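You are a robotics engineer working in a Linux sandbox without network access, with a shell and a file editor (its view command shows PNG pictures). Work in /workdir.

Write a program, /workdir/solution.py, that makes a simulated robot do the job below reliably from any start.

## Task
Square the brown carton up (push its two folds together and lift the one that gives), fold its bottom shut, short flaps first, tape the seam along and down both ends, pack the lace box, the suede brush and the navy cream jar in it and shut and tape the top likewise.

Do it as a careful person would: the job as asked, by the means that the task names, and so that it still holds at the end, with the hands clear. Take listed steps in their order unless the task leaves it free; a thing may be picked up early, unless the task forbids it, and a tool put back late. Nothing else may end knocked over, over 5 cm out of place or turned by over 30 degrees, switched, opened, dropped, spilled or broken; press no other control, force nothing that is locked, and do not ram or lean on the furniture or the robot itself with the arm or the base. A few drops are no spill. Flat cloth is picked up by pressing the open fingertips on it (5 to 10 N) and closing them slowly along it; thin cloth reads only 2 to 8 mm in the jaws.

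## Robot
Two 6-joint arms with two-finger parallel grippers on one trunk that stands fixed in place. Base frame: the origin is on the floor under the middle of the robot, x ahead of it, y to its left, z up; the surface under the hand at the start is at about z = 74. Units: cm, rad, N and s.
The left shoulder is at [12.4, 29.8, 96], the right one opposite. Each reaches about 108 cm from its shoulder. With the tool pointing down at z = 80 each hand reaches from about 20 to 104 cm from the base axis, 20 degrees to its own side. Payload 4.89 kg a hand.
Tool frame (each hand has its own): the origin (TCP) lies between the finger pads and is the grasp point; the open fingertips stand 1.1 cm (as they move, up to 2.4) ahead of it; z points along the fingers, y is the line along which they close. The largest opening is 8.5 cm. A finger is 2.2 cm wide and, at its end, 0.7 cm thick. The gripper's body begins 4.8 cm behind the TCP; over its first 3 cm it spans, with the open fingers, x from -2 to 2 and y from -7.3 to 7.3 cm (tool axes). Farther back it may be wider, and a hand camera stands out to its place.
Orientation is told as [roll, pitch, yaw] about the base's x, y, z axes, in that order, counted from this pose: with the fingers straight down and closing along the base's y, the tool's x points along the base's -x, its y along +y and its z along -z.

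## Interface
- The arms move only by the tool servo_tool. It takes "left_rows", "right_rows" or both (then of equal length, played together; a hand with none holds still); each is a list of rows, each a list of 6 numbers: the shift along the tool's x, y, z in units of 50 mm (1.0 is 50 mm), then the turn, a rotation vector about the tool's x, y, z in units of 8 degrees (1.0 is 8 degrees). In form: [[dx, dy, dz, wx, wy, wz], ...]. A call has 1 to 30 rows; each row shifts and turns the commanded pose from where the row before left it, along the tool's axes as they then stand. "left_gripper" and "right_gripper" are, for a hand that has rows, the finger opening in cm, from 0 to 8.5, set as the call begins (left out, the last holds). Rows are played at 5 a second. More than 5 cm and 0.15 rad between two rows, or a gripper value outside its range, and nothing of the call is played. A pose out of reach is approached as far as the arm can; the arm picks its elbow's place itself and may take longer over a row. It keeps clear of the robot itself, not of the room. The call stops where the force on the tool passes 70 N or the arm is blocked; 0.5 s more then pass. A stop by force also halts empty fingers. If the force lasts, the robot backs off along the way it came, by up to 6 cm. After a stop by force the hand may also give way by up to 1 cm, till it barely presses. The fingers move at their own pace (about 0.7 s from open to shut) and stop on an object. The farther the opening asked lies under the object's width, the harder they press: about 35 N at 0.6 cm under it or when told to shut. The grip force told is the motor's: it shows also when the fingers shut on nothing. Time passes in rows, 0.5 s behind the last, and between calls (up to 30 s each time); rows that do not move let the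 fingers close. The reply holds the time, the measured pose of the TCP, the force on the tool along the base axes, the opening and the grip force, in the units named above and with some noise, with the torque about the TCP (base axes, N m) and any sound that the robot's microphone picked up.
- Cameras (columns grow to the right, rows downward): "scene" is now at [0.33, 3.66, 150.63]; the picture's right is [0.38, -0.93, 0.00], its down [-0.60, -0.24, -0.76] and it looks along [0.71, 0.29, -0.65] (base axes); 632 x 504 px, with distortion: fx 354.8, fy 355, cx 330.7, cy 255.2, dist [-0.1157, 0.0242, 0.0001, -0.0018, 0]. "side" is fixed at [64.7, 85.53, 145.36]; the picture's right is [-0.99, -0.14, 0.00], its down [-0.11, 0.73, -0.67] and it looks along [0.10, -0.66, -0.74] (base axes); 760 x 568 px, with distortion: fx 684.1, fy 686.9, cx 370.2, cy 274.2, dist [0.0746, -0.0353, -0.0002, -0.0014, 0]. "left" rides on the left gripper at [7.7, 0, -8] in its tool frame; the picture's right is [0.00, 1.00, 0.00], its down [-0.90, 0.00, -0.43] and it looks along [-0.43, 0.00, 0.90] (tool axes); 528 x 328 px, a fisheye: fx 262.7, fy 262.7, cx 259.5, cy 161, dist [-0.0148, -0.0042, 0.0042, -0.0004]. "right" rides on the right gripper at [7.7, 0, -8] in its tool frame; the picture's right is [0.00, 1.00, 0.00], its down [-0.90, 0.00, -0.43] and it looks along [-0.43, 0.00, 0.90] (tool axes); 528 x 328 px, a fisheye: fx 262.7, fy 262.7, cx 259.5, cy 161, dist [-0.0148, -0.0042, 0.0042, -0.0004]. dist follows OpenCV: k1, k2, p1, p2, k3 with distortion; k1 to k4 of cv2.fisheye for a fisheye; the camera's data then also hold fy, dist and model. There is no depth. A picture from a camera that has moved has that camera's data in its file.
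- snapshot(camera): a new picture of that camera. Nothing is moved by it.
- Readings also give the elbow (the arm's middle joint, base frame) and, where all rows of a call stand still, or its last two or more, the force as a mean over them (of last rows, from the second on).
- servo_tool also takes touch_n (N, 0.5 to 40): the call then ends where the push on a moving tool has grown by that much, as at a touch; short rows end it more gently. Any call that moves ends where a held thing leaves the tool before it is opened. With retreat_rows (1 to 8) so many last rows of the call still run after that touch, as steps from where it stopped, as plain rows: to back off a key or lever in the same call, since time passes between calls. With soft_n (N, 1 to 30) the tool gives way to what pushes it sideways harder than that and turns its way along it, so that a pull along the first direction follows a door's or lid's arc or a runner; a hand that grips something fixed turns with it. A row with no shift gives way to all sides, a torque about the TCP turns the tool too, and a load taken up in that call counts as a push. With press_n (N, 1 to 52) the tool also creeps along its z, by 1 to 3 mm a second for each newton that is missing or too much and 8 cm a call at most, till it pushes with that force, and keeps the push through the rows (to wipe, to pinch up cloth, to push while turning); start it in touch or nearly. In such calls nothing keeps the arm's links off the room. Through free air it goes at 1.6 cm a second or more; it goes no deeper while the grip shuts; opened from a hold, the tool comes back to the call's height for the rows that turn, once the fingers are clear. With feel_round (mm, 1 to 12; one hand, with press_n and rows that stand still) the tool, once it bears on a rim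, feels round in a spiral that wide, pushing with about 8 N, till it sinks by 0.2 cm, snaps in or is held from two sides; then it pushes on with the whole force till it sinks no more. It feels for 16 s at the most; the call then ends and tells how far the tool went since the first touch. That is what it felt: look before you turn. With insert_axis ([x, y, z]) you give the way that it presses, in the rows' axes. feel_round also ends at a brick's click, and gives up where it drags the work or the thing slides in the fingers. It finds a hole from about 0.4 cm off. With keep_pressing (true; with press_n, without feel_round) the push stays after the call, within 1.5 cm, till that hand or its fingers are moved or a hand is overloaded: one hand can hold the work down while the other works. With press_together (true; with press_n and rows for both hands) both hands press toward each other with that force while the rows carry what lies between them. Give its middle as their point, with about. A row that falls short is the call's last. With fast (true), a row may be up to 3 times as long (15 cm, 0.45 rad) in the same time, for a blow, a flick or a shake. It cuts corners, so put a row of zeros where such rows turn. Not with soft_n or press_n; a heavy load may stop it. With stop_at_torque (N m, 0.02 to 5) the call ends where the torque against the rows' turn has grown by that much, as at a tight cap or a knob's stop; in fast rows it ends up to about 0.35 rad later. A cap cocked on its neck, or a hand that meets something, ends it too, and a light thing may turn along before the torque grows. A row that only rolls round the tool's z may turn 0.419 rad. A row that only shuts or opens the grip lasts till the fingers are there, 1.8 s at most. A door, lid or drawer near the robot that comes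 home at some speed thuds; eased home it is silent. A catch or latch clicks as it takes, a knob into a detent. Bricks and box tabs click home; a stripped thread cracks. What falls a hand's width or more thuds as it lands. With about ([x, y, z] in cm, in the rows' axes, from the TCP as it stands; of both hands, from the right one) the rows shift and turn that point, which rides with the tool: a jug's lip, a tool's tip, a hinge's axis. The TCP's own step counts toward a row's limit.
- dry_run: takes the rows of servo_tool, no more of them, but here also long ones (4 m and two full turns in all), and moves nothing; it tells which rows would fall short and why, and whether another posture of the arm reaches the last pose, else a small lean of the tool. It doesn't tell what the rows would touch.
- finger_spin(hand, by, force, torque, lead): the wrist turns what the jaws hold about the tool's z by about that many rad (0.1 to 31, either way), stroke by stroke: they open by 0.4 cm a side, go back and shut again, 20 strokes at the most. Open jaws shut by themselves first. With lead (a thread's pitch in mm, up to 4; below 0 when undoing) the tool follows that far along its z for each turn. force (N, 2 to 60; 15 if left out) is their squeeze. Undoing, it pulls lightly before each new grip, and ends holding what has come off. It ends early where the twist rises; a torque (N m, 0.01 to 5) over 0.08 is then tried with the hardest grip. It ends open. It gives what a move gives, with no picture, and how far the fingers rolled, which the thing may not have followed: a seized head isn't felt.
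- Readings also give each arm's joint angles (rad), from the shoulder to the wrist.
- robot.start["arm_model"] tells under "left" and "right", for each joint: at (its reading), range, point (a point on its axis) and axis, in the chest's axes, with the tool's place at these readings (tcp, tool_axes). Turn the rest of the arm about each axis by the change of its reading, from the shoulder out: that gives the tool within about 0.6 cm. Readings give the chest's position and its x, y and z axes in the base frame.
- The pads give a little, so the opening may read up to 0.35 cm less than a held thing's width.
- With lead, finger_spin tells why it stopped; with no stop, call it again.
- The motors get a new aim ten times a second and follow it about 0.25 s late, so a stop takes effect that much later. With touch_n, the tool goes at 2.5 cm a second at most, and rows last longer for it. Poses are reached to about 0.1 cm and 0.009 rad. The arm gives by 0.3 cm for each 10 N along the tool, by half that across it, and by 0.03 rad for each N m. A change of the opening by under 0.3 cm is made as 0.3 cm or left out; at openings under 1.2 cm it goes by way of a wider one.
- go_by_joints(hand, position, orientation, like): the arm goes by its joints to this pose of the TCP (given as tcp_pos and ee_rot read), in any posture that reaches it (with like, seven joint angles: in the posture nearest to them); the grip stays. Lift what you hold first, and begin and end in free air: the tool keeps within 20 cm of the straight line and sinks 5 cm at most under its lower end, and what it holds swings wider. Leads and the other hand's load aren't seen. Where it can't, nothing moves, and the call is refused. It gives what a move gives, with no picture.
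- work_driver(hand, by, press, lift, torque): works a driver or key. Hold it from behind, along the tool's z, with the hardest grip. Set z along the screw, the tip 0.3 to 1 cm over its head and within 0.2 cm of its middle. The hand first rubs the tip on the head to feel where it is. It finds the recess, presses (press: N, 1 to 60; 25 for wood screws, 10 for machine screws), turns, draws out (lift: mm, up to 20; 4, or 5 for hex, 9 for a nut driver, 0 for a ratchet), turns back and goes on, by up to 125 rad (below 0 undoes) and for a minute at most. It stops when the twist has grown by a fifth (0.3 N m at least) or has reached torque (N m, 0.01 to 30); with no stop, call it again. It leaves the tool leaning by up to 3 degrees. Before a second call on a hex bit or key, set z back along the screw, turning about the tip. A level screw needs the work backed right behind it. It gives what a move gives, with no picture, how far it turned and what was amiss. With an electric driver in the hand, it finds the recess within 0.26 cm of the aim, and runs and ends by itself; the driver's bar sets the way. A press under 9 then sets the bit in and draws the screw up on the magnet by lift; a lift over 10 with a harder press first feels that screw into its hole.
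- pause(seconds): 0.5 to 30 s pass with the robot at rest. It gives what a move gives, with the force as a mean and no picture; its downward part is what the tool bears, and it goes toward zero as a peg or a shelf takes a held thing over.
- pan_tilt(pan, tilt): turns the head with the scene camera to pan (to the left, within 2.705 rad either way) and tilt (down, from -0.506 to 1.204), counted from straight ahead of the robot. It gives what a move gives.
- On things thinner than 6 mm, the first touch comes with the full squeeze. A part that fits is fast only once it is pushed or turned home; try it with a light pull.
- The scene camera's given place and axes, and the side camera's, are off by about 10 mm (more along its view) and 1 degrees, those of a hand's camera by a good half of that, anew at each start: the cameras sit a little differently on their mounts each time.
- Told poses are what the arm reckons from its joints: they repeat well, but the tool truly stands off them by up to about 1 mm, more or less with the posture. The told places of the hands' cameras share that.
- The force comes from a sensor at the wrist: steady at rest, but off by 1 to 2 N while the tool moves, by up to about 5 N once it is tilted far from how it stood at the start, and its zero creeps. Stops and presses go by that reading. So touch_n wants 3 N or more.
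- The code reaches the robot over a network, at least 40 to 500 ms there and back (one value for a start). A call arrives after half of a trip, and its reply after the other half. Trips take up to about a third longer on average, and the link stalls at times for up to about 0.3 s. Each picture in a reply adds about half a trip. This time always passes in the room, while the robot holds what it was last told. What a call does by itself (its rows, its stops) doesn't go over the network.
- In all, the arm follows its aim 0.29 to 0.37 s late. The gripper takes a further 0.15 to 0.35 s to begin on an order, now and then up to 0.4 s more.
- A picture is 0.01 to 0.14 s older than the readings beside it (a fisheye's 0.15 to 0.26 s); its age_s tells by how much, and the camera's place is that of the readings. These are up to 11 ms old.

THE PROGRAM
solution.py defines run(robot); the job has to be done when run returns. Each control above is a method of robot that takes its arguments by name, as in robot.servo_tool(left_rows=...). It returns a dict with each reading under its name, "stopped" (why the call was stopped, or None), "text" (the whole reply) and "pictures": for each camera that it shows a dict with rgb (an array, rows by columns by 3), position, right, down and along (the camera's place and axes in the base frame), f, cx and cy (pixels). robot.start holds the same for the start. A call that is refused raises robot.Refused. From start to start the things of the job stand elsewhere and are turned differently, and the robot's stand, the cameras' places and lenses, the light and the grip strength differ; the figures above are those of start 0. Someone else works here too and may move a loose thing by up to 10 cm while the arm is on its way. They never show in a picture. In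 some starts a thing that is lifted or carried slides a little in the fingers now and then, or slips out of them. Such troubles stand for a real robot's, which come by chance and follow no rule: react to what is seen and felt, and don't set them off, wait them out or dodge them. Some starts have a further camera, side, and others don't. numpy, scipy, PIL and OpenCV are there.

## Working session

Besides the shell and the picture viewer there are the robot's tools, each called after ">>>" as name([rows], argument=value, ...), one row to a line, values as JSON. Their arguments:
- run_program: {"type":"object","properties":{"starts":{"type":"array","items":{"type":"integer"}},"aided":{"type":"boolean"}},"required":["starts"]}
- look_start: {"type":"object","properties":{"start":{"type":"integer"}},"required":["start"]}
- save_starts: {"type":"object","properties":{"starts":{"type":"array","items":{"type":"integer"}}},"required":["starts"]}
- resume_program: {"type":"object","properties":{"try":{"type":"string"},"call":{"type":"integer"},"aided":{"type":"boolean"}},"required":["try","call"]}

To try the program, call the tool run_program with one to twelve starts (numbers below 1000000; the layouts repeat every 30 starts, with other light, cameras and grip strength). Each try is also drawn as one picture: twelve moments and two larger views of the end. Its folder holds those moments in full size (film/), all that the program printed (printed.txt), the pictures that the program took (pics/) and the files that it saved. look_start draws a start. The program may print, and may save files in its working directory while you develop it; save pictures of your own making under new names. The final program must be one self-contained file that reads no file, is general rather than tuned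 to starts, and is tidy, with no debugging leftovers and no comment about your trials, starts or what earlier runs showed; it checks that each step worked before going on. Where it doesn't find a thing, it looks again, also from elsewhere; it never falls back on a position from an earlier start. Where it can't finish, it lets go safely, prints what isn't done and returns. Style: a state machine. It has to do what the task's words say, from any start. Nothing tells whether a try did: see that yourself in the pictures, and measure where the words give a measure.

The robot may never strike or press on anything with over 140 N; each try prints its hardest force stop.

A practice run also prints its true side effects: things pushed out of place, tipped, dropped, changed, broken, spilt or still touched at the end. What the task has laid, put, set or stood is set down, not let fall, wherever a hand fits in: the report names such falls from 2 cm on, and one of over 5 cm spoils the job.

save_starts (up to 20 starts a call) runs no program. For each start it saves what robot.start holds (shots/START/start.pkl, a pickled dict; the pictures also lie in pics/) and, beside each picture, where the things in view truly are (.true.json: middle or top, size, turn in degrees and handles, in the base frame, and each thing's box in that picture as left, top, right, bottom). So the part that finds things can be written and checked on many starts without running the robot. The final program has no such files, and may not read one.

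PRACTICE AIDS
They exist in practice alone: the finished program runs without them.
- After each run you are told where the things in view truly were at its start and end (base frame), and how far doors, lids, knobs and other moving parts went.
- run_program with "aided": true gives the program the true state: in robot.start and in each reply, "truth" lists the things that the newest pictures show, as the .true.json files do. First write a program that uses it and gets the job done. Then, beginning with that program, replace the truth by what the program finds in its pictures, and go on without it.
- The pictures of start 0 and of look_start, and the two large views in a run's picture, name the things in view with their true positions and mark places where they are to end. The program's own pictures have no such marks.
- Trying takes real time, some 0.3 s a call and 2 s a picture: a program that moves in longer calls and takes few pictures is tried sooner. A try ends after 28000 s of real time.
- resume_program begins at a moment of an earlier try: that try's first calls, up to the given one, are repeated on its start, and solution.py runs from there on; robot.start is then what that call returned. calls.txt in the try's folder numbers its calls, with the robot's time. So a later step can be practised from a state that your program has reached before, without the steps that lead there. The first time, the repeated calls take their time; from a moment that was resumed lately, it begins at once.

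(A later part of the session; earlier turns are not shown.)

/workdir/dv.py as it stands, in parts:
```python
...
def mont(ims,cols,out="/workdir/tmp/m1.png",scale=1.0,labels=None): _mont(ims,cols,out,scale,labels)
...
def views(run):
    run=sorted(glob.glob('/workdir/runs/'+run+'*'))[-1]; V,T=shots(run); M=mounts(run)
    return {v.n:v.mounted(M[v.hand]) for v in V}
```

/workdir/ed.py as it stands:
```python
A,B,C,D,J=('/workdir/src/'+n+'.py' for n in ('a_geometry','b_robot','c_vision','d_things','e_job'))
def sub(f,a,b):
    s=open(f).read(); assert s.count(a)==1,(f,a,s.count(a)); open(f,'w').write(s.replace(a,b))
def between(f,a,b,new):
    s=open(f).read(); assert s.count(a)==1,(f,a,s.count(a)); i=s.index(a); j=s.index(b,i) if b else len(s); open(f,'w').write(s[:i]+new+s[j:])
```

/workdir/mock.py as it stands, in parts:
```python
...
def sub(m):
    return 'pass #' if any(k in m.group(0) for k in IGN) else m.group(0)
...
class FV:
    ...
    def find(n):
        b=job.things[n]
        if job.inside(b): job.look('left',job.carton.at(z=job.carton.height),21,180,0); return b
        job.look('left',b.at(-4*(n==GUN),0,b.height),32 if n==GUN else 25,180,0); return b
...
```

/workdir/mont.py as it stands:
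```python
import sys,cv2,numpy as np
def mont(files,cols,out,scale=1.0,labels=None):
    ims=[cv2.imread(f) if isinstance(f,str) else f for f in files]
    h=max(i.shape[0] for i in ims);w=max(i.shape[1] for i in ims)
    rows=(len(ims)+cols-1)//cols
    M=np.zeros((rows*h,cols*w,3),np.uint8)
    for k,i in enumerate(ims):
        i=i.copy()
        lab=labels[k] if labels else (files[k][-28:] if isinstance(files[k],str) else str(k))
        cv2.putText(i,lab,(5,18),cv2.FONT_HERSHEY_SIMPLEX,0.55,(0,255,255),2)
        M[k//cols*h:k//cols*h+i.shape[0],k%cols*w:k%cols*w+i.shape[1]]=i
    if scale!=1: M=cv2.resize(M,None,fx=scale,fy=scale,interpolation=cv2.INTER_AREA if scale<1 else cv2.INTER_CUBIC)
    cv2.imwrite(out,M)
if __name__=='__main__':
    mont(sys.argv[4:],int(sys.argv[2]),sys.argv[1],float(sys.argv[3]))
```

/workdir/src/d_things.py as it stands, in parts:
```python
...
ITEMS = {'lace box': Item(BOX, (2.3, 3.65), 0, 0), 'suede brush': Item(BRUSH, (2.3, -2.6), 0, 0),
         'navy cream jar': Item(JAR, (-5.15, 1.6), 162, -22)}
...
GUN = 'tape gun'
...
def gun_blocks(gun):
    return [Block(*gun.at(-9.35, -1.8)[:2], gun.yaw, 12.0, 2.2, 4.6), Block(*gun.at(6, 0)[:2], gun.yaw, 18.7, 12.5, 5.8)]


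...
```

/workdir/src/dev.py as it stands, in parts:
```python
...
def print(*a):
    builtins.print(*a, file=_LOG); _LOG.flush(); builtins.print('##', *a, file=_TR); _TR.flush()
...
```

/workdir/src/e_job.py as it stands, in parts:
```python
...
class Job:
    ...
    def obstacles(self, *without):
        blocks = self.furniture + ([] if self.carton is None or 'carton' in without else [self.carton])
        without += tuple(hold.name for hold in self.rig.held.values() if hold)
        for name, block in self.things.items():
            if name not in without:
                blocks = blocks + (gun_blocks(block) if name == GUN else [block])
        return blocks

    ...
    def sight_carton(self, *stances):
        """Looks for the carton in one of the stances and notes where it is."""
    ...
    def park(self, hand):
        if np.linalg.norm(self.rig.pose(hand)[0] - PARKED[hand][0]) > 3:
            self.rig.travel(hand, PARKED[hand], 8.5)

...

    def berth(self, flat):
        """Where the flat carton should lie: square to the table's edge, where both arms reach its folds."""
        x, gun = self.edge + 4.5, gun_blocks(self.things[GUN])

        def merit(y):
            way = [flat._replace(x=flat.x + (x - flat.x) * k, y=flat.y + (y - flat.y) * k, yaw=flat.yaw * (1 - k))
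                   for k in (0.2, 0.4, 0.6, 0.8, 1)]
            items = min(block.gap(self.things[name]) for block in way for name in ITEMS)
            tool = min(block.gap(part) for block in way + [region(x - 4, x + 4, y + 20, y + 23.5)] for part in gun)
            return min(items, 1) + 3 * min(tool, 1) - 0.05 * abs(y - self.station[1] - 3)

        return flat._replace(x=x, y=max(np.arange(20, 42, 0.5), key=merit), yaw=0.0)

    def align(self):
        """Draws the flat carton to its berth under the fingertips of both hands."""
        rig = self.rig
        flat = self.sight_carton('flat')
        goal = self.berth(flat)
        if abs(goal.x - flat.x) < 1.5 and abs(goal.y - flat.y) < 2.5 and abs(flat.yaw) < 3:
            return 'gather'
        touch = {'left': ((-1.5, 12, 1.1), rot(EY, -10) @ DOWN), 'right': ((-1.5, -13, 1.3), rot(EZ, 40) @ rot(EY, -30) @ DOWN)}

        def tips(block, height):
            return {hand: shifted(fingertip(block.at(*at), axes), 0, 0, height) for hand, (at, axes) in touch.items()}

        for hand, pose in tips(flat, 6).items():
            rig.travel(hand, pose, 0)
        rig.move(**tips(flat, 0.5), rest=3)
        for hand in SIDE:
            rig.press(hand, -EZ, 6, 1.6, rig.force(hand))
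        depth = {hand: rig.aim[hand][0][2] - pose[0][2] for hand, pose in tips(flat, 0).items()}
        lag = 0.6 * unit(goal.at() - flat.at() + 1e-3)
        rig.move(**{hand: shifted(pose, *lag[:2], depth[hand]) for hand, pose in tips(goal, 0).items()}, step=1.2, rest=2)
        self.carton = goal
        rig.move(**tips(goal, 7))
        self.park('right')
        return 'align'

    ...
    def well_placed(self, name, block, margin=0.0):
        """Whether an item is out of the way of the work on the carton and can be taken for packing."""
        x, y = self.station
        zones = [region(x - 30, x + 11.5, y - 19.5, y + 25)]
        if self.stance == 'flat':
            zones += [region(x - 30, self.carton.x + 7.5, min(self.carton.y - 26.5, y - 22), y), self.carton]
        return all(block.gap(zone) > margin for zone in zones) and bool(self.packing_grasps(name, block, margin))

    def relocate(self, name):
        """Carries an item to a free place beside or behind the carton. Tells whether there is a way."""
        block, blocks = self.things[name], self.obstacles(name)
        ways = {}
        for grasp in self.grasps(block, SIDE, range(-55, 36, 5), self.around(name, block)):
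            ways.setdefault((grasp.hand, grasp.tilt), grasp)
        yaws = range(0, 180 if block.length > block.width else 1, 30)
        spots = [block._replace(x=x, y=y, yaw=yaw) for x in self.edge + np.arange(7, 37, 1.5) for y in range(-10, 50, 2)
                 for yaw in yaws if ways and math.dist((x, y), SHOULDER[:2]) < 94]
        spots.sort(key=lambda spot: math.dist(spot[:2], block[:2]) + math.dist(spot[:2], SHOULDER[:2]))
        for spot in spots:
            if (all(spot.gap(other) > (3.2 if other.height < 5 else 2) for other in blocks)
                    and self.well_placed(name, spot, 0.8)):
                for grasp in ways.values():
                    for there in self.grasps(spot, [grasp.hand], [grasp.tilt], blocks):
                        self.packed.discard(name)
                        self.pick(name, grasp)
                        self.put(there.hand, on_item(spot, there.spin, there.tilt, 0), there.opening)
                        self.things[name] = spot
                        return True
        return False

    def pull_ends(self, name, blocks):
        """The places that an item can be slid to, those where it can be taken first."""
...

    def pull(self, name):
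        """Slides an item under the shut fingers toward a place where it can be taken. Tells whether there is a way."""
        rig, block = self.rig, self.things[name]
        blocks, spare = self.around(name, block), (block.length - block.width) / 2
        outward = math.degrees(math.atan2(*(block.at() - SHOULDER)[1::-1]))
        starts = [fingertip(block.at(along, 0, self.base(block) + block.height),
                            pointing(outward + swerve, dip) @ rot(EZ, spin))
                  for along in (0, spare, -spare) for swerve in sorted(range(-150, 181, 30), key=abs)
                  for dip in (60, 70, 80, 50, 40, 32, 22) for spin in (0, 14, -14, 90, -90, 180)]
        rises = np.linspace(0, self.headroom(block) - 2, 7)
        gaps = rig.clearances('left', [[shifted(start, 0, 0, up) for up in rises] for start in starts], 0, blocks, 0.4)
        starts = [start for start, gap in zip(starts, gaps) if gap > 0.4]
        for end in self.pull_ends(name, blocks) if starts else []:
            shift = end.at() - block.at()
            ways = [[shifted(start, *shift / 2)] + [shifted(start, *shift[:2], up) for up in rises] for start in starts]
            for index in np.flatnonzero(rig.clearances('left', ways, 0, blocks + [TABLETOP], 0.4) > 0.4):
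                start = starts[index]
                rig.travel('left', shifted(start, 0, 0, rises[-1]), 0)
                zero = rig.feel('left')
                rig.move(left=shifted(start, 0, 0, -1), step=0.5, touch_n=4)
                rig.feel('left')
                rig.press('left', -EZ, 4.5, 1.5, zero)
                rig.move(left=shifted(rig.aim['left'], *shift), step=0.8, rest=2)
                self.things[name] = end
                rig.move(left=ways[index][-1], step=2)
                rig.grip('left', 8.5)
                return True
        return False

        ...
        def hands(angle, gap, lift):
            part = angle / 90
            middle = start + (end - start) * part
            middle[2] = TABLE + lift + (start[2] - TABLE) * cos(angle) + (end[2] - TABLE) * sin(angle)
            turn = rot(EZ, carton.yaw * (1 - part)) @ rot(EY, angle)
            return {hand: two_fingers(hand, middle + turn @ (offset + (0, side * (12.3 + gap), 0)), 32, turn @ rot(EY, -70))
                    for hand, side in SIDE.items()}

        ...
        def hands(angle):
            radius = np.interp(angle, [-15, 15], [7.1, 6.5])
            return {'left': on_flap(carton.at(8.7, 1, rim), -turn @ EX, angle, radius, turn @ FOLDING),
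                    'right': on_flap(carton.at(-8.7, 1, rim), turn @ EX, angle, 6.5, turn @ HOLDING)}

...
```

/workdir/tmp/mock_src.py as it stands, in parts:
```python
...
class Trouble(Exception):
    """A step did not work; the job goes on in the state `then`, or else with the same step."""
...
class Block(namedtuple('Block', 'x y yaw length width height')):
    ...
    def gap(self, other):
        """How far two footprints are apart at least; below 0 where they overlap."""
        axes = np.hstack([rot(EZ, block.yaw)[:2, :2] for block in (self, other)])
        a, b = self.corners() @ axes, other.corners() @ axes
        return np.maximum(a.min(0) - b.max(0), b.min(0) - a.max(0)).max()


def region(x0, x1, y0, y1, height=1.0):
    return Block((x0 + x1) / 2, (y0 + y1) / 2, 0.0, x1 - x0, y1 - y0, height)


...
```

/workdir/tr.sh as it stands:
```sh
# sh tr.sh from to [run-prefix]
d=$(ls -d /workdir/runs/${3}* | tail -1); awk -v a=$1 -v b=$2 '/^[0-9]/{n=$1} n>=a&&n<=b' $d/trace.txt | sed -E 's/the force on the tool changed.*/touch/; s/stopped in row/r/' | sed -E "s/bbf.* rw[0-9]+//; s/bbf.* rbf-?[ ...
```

```bash
cd /workdir && sh tr.sh 14 34 050_start25 | cut -c1-170; sh tr.sh 292 308 050_start8 | cut -c1-200; python3 -c "
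from dv import *
V=views('050_start8'); print([n for n in V if 290<n<322])
ns=[n for n in V if 296<n<322]; ns=ns[:3]+ns[-3:]
W=views('050_start25'); ms=[n for n in W if n<40][-3:]
mont([np.ascontiguousarray(V[n].rgb[...,::-1]) for n in ns]+[np.ascontiguousarray(W[n].rgb[...,::-1]) for n in ms],3,labels=[str(n) for n in ns+ms],scale=0.8)
"
```

```text
14 t35 survey:907>T 14 L(71.2,20.7,101.2) F(0.2,-0.1,-0.3) o8.5 
15 survey:908>picture:357 PIC left  box(100.1,6.6,75.3)73/0 inside(73.8,33.2,82.8)-70/ brush(81.4,-1.3,76.1)137/1 jar(66.5,6.0,76.1)-126/0
16 t42 survey:907>T 30 L(75.8,16.9,97.5) F(-0.1,0.4,0.1) o8.5 
17 t45 survey:907>T 10 L(77.1,16.1,96.9) F(-0.4,0.5,0.1) o8.5 
18 survey:908>picture:357 PIC left  box(100.1,6.6,75.3)73/0 inside(73.8,33.2,82.8)-70/ brush(81.4,-1.3,76.1)137/1 jar(66.5,6.0,76.1)-126/0
## [18 t45 cpu8] align flat (80.8,26.6,19.6) 
19 t54 sight_carton:838>look:829>T 10 L(84.6,29.7,101.5) F(0.9,0.0,0.1) o8.5 
20  PIC left  box(100.1,6.6,75.3)73/0 inside(73.8,33.2,82.8)-70/ brush(81.4,-1.3,76.1)137/1 jar(66.5,6.0,76.1)-126/0 gun(87.2,57.4,76.9)10/0
21 t58 align:955>T 8 L(76.1,37.7,83.7) F(0.5,-0.2,0.2) o0.0 
22 t61 align:955>T 15 R(83.7,13.8,83.8) F(-0.1,0.5,0.0) o0.0 
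23 t63 align:956 5 L(76.2,37.6,78.1) F(-0.3,-0.2,0.5) o0.0 R(83.7,13.9,78.5) F(0.4,0.9,0.0) o0.0 
24 t65 align:958>press:271 4 L(76.1,37.6,77.9) F(0.3,-0.2,0.6) o0.0 
25 t66 align:958>press:271 4 L(76.2,37.6,77.6) F(0.1,-0.5,0.5) o0.0 
26 t68 align:958>press:271 4 L(76.2,37.6,77.5) F(-0.1,-0.4,3.1) o0.0 
27 t69 align:958>press:271 4 L(76.2,37.6,77.5) F(-0.4,-0.6,4.9) o0.0 
28 t71 align:958>press:271 4 L(76.2,37.6,77.5) F(-0.7,-0.5,7.0) o0.0 
29 t72 align:958>press:271 4 R(83.7,13.9,78.2) F(-0.1,1.0,-0.4) o0.0 L(76.2,37.6,77.5) F(-1.0,-0.6,6.9) o0.0 
30 t74 align:958>press:271 4 R(83.8,13.9,78.0) F(0.2,0.9,-0.6) o0.0 L(76.2,37.6,77.5) F(-0.9,-0.3,7.2) o0.0 
31 t76 align:958>press:271 4 R(83.8,13.9,77.8) F(1.0,1.3,2.6) o0.0 L(76.2,37.6,77.5) F(-0.9,-0.3,6.9) o0.0 
32 t77 align:958>press:271 4 R(83.8,13.9,77.8) F(0.7,1.1,3.8) o0.0 L(76.2,37.6,77.5) F(-0.8,-0.5,7.1) o0.0 
33 t79 align:958>press:271 4 R(83.8,13.9,77.8) F(0.4,1.0,5.2) o0.0 L(76.2,37.6,77.5) F(-0.6,-0.4,6.8) o0.0 
34 t83 align:961 17 L(67.0,39.9,77.5) F(3.0,-1.9,6.4) o0.0 R(66.1,14.8,77.8) F(4.0,2.3,7.9) o0.0  heard: thud
292 t738 take_gun:1347>grasp_gun:1328 3 L(79.1,53.9,77.3) F(3.1,0.5,-1.7) o2.2 R(75.0,28.1,86.4) F(1.5,-3.5,10.3) o0.0 
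293 grasp_gun:1329> PIC left -0  box(76.8,31.4,76.0)-178/0 inside(74.3,27.5,74.8)-89/ brush(76.6,25.5,76.5)-179/8 jar(69.4,29.0,76.6)105/5 gun(87.3,57.1,77.2)10/1
294 t740 take_gun:1347>grasp_gun:1330 5 L(79.2,53.8,83.9) F(3.1,0.5,-1.7) o2.2 R(75.0,28.1,86.4) F(2.3,-2.8,9.7) o0.0 
## [294 t740 cpu30] tape top shut (74.1,27.7,0.7) -0 
295 t747 tape:1364>T 30 L(80.7,59.6,109.9) F(4.0,1.5,0.4) o2.2 R(75.0,28.1,86.4) F(2.0,-3.2,10.1) o0.0 
296 t750 tape:1364>T 11 L(80.8,56.5,108.2) F(3.7,3.5,0.3) o2.2 R(75.0,28.1,86.4) F(1.6,-3.3,9.8) o0.0 
297 watch_gun:1334> PIC left -0  box(76.8,31.4,76.0)-178/0 inside(74.3,27.5,74.8)-89/ brush(76.6,25.5,76.5)-179/8 jar(69.4,28.9,76.6)105/5 gun(80.9,48.5,104.6)-89/90
298 t752 tape:1367 5 L(80.8,56.5,107.4) F(4.0,3.5,0.2) o2.2 R(75.0,28.1,86.4) F(1.8,-3.1,10.2) o0.0 
299 t755 tape:1367 12 L(81.2,34.4,113.7) F(3.2,2.6,-1.2) o2.2 R(75.0,28.1,86.4) F(1.8,-3.2,10.3) o0.0 
300 t758 tape:1367 11 L(81.4,14.5,114.8) F(2.9,1.4,-1.0) o2.2 R(75.0,28.1,86.4) F(1.6,-2.9,10.1) o0.0 
301 t760 tape:1369 16 L(76.0,1.6,108.8) F(3.5,0.4,2.8) o0.0 R(75.0,28.2,86.7) F(-0.6,-1.9,3.6) o0.0 STOP r 7 (left hand): the held thing left the tool; the comman heard: thud stopped in row 7 (left ha
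## tape: the tape gun has slipped out of the fingers
## [301 t760 cpu31] take_gun top shut (74.1,27.7,0.7) -0 
302 t762 take_gun:1345>hold_flaps:1293>press:271 4 R(75.0,28.2,86.5) F(-0.4,-1.0,5.3) o0.0 L(76.0,1.5,108.8) F(3.4,0.2,3.0) o0.0 
303 t763 take_gun:1345>hold_flaps:1293>press:271 4 R(75.0,28.2,86.4) F(-0.2,-1.0,6.9) o0.0 L(76.0,1.5,108.8) F(3.4,0.4,2.9) o0.0 
304 t765 take_gun:1345>hold_flaps:1293>press:271 4 R(75.0,28.2,86.4) F(-0.6,-1.8,9.4) o0.0 L(76.0,1.5,108.8) F(3.5,0.4,2.8) o0.0 
305 t768 sight_carton:838>look:829>T 11 L(78.9,26.0,102.7) F(-0.5,-0.6,0.4) o8.5 R(75.0,28.2,86.4) F(-0.1,-2.5,8.8) o0.0 
306  PIC left -0  box(76.8,31.6,76.0)-177/0 inside(74.2,27.6,74.8)-89/ brush(76.6,25.6,76.5)-179/7 jar(69.4,29.0,76.6)105/5
307 t773 seen_closely:876>look:829>T 19 L(84.1,5.9,102.0) F(0.2,1.4,1.2) o8.5 R(75.0,28.2,86.4) F(0.0,-1.3,9.2) o0.0 
308  PIC left -0  box(76.8,31.6,76.0)-177/0 inside(74.2,27.6,74.8)-89/ brush(76.6,25.6,76.5)-179/7 jar(69.4,29.0,76.6)105/5
[293, 297, 306, 308, 310, 312, 314, 316, 318, 320]
```

View /workdir/tmp/m1.png

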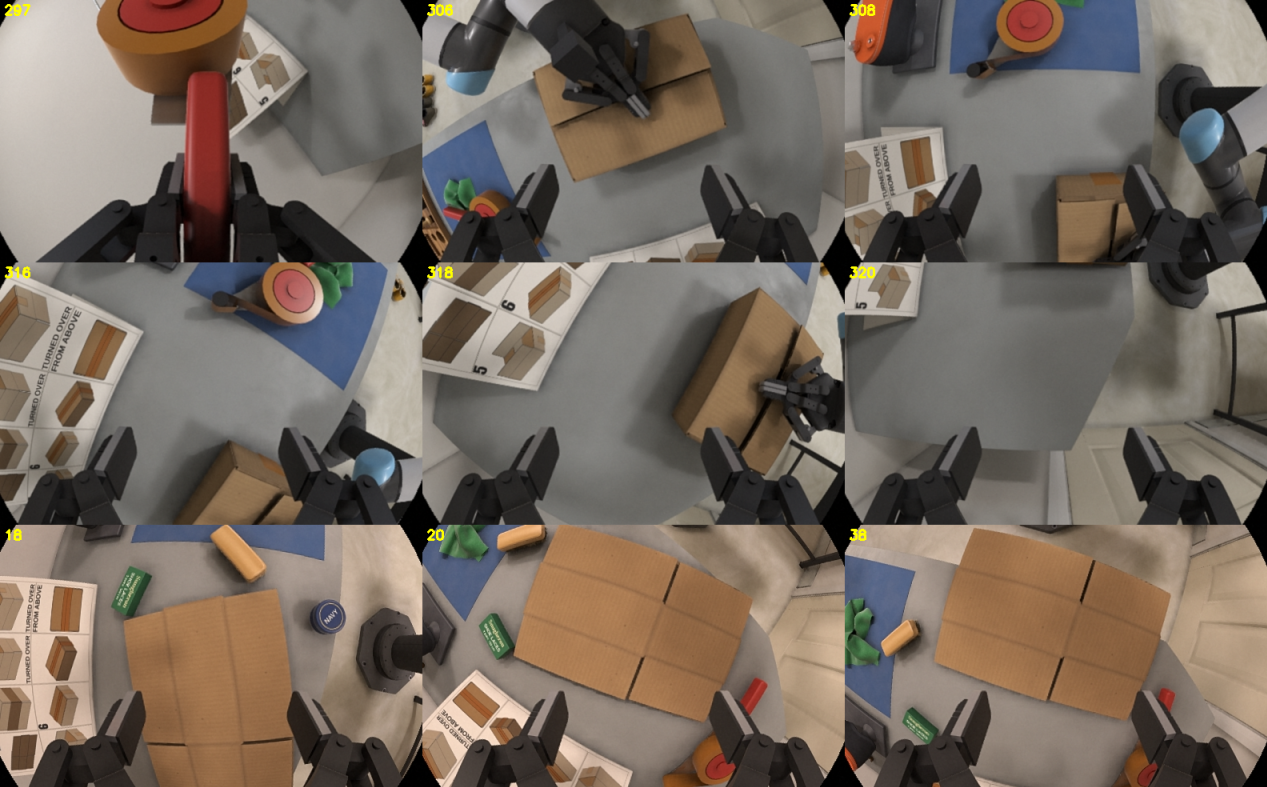

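```bash
cd /workdir && python3 - <<'E'
from ed import *
between(J,"    def berth(self, flat):","        touch = {'left'",'''    def way_to_berth(self, flat):
        """The steps that take the flat carton square to the table's edge, where both arms reach its folds."""
        x, gun = self.edge + 4.5, gun_blocks(self.things[GUN])

        def way_to(y):
            return [flat._replace(x=flat.x + (x - flat.x) * k, y=flat.y + (y - flat.y) * k, yaw=flat.yaw * (1 - k))
                    for k in np.linspace(0.125, 1, 8)]

        def merit(y):
            items = min(block.gap(self.things[name]) for block in way_to(y) for name in ITEMS)
            tool = min(block.gap(part) for block in way_to(y) + [region(x - 4, x + 4, y + 20, y + 23.5)] for part in gun)
            return min(items, 1) + 3 * min(tool, 1) - 0.05 * abs(y - self.station[1] - 3)

        return way_to(max(np.arange(20, 42, 0.5), key=merit))

    def align(self):
        """Draws the flat carton to its berth under the fingertips of both hands."""
        rig = self.rig
        flat = self.sight_carton('flat')
        way = self.way_to_berth(flat)
        goal = way[-1]
        if abs(goal.x - flat.x) < 1.5 and abs(goal.y - flat.y) < 2.5 and abs(flat.yaw) < 3:
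            return 'gather'
        for name, block in self.things.items():
            if name in ITEMS and min(step.gap(block) for step in way) < min(0.3, flat.gap(block) - 0.2):
                self.find(name)
                if not (self.relocate(name, way) or self.pull(name, way)):
                    raise Trouble(f'there is no way to move the {name} out of the way')
                self.park('right')
                return 'align'
''')
sub(J,'''    def relocate(self, name):
        """Carries an item to a free place beside or behind the carton. Tells whether there is a way."""
        block, blocks = self.things[name], self.obstacles(name)''','''    def relocate(self, name, reserved=()):
        """Carries an item to a free place beside or behind the carton. Tells whether there is a way."""
        block, blocks = self.things[name], self.obstacles(name) + list(reserved)''')
sub(J,'''        for spot in spots:
            if (all(spot.gap(other) > (3.2 if other.height < 5 else 2) for other in blocks)
                    and self.well_placed(name, spot, 0.8)):''','''        for for_good, spot in itertools.product((True, False)[:1 + bool(reserved)], spots):
            if (all(spot.gap(other) > (3.2 if other.height < 5 else 2) for other in blocks)
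                    and (not for_good or self.well_placed(name, spot, 0.8))):''')
sub(J,'''    def pull(self, name):''','''    def pull(self, name, reserved=()):''')
sub(J,'''        for end in self.pull_ends(name, blocks) if starts else []:
''','''        ends = self.pull_ends(name, blocks) if starts else []
        for end in [end for end in ends if all(end.gap(other) > 0.5 for other in reserved)]:
''')
E
cat mock.py | sed -n 1,200p | cut -c1-220; sed -n 95,225p src/c_vision.py
```

```text
# kinematic mock: python3 mock.py [layouts] [stop state]
import sys,re,time,traceback,pickle
src=''.join(open(f'/workdir/src/{f}.py').read() for f in ('a_geometry','b_robot','c_vision','d_things','e_job'))
IGN=['not between','has not opened','not in the fingers','no longer where','no tape comes','meets something on its way','no tape on']
def sub(m):
    return 'pass #' if any(k in m.group(0) for k in IGN) else m.group(0)
src=re.sub(r"raise Trouble\(.*",sub,src).replace('while squeeze() < 8 and','while False and').replace('if squeeze() < 8:','if False:')
open('/workdir/tmp/mock_src.py','w').write(src)
exec(compile(src,'/workdir/tmp/mock_src.py','exec'))
np.set_printoptions(precision=1,suppress=True,linewidth=170)
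import truth as TR
class Mock:
    class Refused(Exception): pass
    def __init__(s):
        s.p={'left':(vec(44.5,46.9,100.7),DOWN),'right':(vec(60,-8,98.6),DOWN)}; s.o=dict(left=8.5,right=8.5); s.start=s.reply(); s.n=0; s.rows=0; s.warn={}
    def reply(s):
        r=dict(text='',stopped=None)
        for h in SIDE:
            r[h+'_tcp_pos']=s.p[h][0]; r[h+'_ee_rot']=Rotation.from_matrix(s.p[h][1]@DOWN.T).as_euler('xyz'); r[h+'_contact_force']=[0,0,0]; r[h+'_opening']=s.o[h]
        return r
    def w(s,what,val):
        who='>'.join('%s:%d'%(f.name,f.lineno) for f in traceback.extract_stack() if 'mock_src' in f.filename and f.name not in('work','play','move'))
        k=(what,s.job.end,who); s.warn[k]=min(s.warn.get(k,99),round(float(val),1))
    def servo_tool(s,**kw):
        s.n+=1; n=max(len(kw.get(h+'_rows',[])) for h in SIDE); s.rows+=n
        for h in SIDE: s.o[h]=kw.get(h+'_gripper',s.o[h])
        for i in range(n):
            for h in SIDE:
                if h+'_rows' in kw:
                    r=np.array(kw[h+'_rows'][i]); p,R=s.p[h]
                    if np.linalg.norm(r[:3])>1 or np.linalg.norm(r[3:])*8>8.59: s.w('long row',0)
                    s.p[h]=p+R@r[:3]*5,R@Rotation.from_rotvec(r[3:]*8,degrees=True).as_matrix()
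                    if not reachable(h,[s.p[h]],0):
                        q=joints(h,[s.p[h]],None)[0]; s.w('reach %s %s'%(h,'spin' if abs(q[5])>3.02 else 'roll' if abs(q[4])>1.37 else 'elbow' if q[2]>2.7 else 'span'),0)
            B={h:arm_balls(h,joints(h,[s.p[h]],None),s.job.rig.balls(h,s.o[h])) for h in SIDE}
            d=(np.linalg.norm(B['left'][0][0][:,None]-B['right'][0][0],axis=-1)-B['left'][1][:,None]-B['right'][1]).min()
            if d<1: s.w('arms',d)
            for h in SIDE:
                if h+'_rows' not in kw: continue
                c,r=B[h][0][0],B[h][1]
                for j,b in enumerate(s.job.furniture):
                    d=(b.distance(c)-r).min()
                    if d<(0.3 if j<4 else 4): s.w('furn%d '%j+h,d)
                for nm,b in s.job.things.items():
                    if nm in [x.name for x in s.job.rig.held.values() if x]: continue
                    d=min((x.distance(c)-r).min() for x in (gun_blocks(b) if nm==GUN else [b]))
                    if d<0.2 and not any(f.name in('pick','put','pull','grasp_gun') for f in traceback.extract_stack()): s.w(nm+' '+h,d)
                big=r>1.9
                d=(region(s.job.edge,200,-90,90,0).distance(c[big])-r[big]).min()
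                if d<0.3 and not s.job.rig.held[h]: s.w('table '+h,d)
                if s.job.carton is not None:
                    d=(s.job.carton.distance(c[r>3])-r[r>3]).min()
                    if d<0.3: s.w('carton '+h,d)
        return s.reply()
class FV:
    def likeness(s,t): return 0
    def sample(s,a,p): return np.ones(len(p)),np.ones(len(p),bool)

def layout(k):
    T=TR.truth(k); c,a=TR.flat(T)
    if np.isnan(a): c,a=(82,28),0
    return T,c,a
def make(k,E,mat=None,gun=None):
    T,c,a=layout(k); m=Mock(); job=m.job=Job(m)
    mat=1 if mat is None else mat
    job.edge=edge=E
    job.furniture=surroundings(E,mat)
    job.set_carton('flat',*c,a)
    for n in ITEMS: job.things[n]=Block(*T[n]['centre'][:2],T[n]['yaw'],*ITEMS[n].lies[0].size); job.shapes[n]=None
    g=T.get('red tape gun'); job.things[GUN]=Block(*(g['centre'][:2] if g else gun or (E+24,max(58,c[1]+30.5))),g['yaw'] if g else 10,30.7,12.5,5.8)
    job.station=work_place(E,mat)
    job.picture=lambda h:FV()
    def sight(*st):
        job.look('left',job.carton.at(z=STANCES[st[0]][2]),28+8*(st[0]=='flat'),180,0,job.carton.yaw + vec(-20, 0, 20, 160, 200)); job.view=FV(); return job.carton
    job.sight_carton=sight
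    def find(n):
        b=job.things[n]
        if job.inside(b): job.look('left',job.carton.at(z=job.carton.height),21,180,0); return b
        job.look('left',b.at(-4*(n==GUN),0,b.height),32 if n==GUN else 25,180,0); return b
    job.find=find; job.recognise=lambda *a: False
    return m,job
Rig.lost=lambda s,h:False
import os
SL=float(os.environ.get('SL',0))
def slide(*a): return np.zeros(3),rot(EY,SL+1e-9)
def refine(v,s,p,*a): return Fit(*p,1)
Rig.press=lambda s,h,d,f,r,zero=None: np.zeros(3)
def edge_of(k):
    T=TR.truth(k)
    return T
if __name__=='__main__':
    ks=[int(x) for x in sys.argv[1].split(',')] if sys.argv[1]!='all' else range(30)
    stop=sys.argv[2] if len(sys.argv)>2 else None
    ES=pickle.load(open('/workdir/tmp/edges.pkl','rb'))
    for k in ks:
        E,mat=ES[k]; m,job=make(k,E,mat); t=time.time(); state='align'; seq=[]
        for nm in ('relocate','pull'):
            def wr(n,f=getattr(job,nm),nm=nm):
                t0=time.time(); r=f(n); seq.append('%s(%s)%s%s[%.0fs]'%(nm[:3],n.split()[-1],'' if r else '-',np.array(job.things[n][:3]) if r else '',time.time()-t0)); return r
            setattr(job,nm,wr)
        try:
            while state and state!=stop and len(seq)<40:
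                if state not in('gather',) : seq.append(state[:3])
                state=getattr(job,state)()
        except Trouble as e: seq.append('TROUBLE '+str(e))
        print(k,'E',E,'st',job.station,' '.join(seq),'calls',m.n,'rows',m.rows,'%.0fs'%(time.time()-t))
        for key,v in m.warn.items(): print('     ',*key,v)

# Points round an upright prism of one tint, with their outward normals; it reaches from `low` to `high`.
Outline = namedtuple('Outline', 'tint points normals low high tolerance', defaults=[0.35])
Fit = namedtuple('Fit', 'x y yaw support')


def oblong(tint, length, width, low, high, centre=(0, 0)):
    points, normals = [], []
    for normal, half, span in (((1, 0), length / 2, width), ((0, 1), width / 2, length)):
        offsets = np.linspace(-0.5, 0.5, int(np.clip(span / 1.2, 4, 16))) * (span - min(0.4 * span, 1.6))
        for sign, offset in itertools.product((1, -1), offsets):
            normals.append(sign * vec(*normal))
            points.append(centre + normals[-1] * half + offset * vec(*normal[::-1]))
    return Outline(tint, np.array(points), np.array(normals), low, high)


def disc(tint, radius, low, high, centre=(0, 0)):
    normals = np.array([(cos(angle), sin(angle)) for angle in range(0, 360, 18)])
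    return Outline(tint, centre + radius * normals, normals, low, high)


def silhouette(outline, places, view):
    """The points and normals of an outline as the view sees it, for each of the places (x, y, yaw)."""
    c, s = np.cos(np.radians(places[:, 2:])), np.sin(np.radians(places[:, 2:]))

    def turned(v):
        return np.stack([c * v[:, 0] - s * v[:, 1], s * v[:, 0] + c * v[:, 1], 0 * c * v[:, 0]], axis=-1)

    points, normals = turned(outline.points) + (places * (1, 1, 0))[:, None], turned(outline.normals)
    facing = ((view.position - points) * normals).sum(-1) > 0
    points[..., 2] = TABLE + np.where(facing, outline.low, outline.high)
    return points, normals


def search(views, shape, area, yaws, step, taken):
    """The few places within an area at which the outlines of a shape best match the views."""
    first = shape[0]
    grid = np.array([area.at(x, y, np.mean(first.high)) for x in np.arange(-area.length / 2, area.length / 2, step)
                     for y in np.arange(-area.width / 2, area.width / 2, step)])
    votes = [view.sample(cv2.blur(view.likeness(first.tint), (9, 9)), grid) for view in views]
    likely = sum(like * seen for like, seen in votes) > 0.2 * sum(seen for _, seen in votes)
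    for block in taken:
        likely &= block._replace(height=50).distance(grid) > 1
    places = np.array([(*(point - rot(EZ, yaw) @ np.r_[first.points.mean(0), 0])[:2], yaw)
                       for yaw in yaws for point in grid[likely]]).reshape(-1, 3)
    score, count = np.zeros(len(places)), np.zeros(len(places))
    for view, outline in itertools.product(views, shape):
        points, normals = silhouette(outline, places, view)
        inner, seen = view.sample(view.likeness(outline.tint), points - 0.8 * step * normals)
        outer, also = view.sample(view.likeness(outline.tint), points + 0.8 * step * normals)
        score += ((inner - outer) * seen * also).sum(1)
        count += (0.3 + 0.7 * seen * also).sum(1)
    best = []
    for place in places[np.argsort(-score / count)[:300]]:
        if len(best) < 3 and all(np.hypot(*(place - other)[:2]) > 2.5 * step for other in best):
            best.append(place)
    return best


def edges(view, outline, place, window):
    """Looks across an outline for the tint's edge. Gives the rays to it and which points are seen and found."""
    (points,), (normals,) = silhouette(outline, place[None], view)
    offsets = np.arange(-window - 0.4, window + 0.41, 0.05)
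    profile, seen = view.sample(view.likeness(outline.tint), points[:, None] + offsets[:, None] * normals[:, None])
    kernel = np.r_[np.linspace(0.5, 1.5, 8), 0, np.linspace(-1.5, -0.5, 8)] / 8
    drop = np.lib.stride_tricks.sliding_window_view(profile, 17, axis=1) @ kernel
    peak = (drop * np.exp(-0.3 * (offsets[8:-8] / window) ** 2)).argmax(1)
    seen = seen.all(1)
    found = seen & (drop[np.arange(len(peak)), peak] > 0.3) & (peak > 0) & (peak < drop.shape[1] - 1)
    return (points + offsets[8 + peak, None] * normals - view.position) @ view.axes, seen, found


def refine(views, shape, place, windows=(0.9, 0.6, 0.5), mount=None):
    """Fits a shape to the edges near a place. Given a mount, it is fitted too, in place."""
    pairs = list(itertools.product(views, shape))
    for window in windows:
        measured = [edges(view, outline, place, window) for view, outline in pairs]

        def misses(values):
            parts = []
            for (view, outline), (rays, _, found) in zip(pairs, measured):
                if mount is not None:
                    view.mounted(values[3:])
                (points,), (normals,) = silhouette(outline, values[None, :3], view)
                rays = rays @ view.axes.T
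                hits = view.position + rays * (points[:, 2:] - view.position[2]) / rays[:, 2:]
                parts.append(((hits - points) * normals).sum(1)[found])
            return np.concatenate(parts)

        def cost(values):
            miss = misses(values)
            return np.r_[np.sign(miss) * 0.2 * np.sqrt(np.log1p((miss / 0.2) ** 2)),
                         (values[:3] - place) * (0.02, 0.02, 0.002), values[3:] * 0.4]

        values = least_squares(cost, place if mount is None else np.r_[place, mount]).x
        place = values[:3]
        if mount is not None:
            mount[:] = values[3:]
        good = np.abs(misses(values)) < shape[0].tolerance
    normals = np.vstack([outline.normals[found] for (_, outline), (_, _, found) in zip(pairs, measured)])[good]
    held = np.linalg.eigvalsh(normals.T @ normals)[0] >= 3
    return Fit(*place, held * good.sum() / max(sum(seen.sum() for _, seen, _ in measured), 12))


def locate(views, shape, area, yaws, step=0.7, taken=()):
    """The best fit of a shape within an area, but for the blocks that other things take up."""
    windows = (1.3 * step, max(0.7 * step, 0.6), 0.5)
    fits = [refine(views, shape, place, windows) for place in search(views, shape, area, yaws, step, taken)]
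    return max(fits, key=lambda fit: fit.support, default=Fit(area.x, area.y, 0.0, 0.0))


def slide(before, now, tint, points):
    """How a held thing has turned and shifted in the jaws between two views, from points on it in the tool's axes."""
    def motion(values):
        return vec(values[0], 0, values[1]), rot(EY, values[2])

    values = np.zeros(3)
    for blur in (12, 5, 1.5):
        first, second = (cv2.GaussianBlur(view.likeness(tint), (0, 0), blur) for view in (before, now))
        wanted, seen = before.sample(first, before.tool[0] + points @ before.tool[1].T)

        def misses(values):
            shift, turn = motion(values)
            like, also = now.sample(second, now.tool[0] + (points @ turn.T + shift) @ now.tool[1].T)
            return np.r_[((like - wanted) * also)[seen], values * (5, 5, 0.02)]

        values = least_squares(lambda v: misses(v - 10), values + 10, diff_step=2e-3, x_scale=(1, 1, 5)).x - 10
    return motion(values)


def table_edge(views):
```

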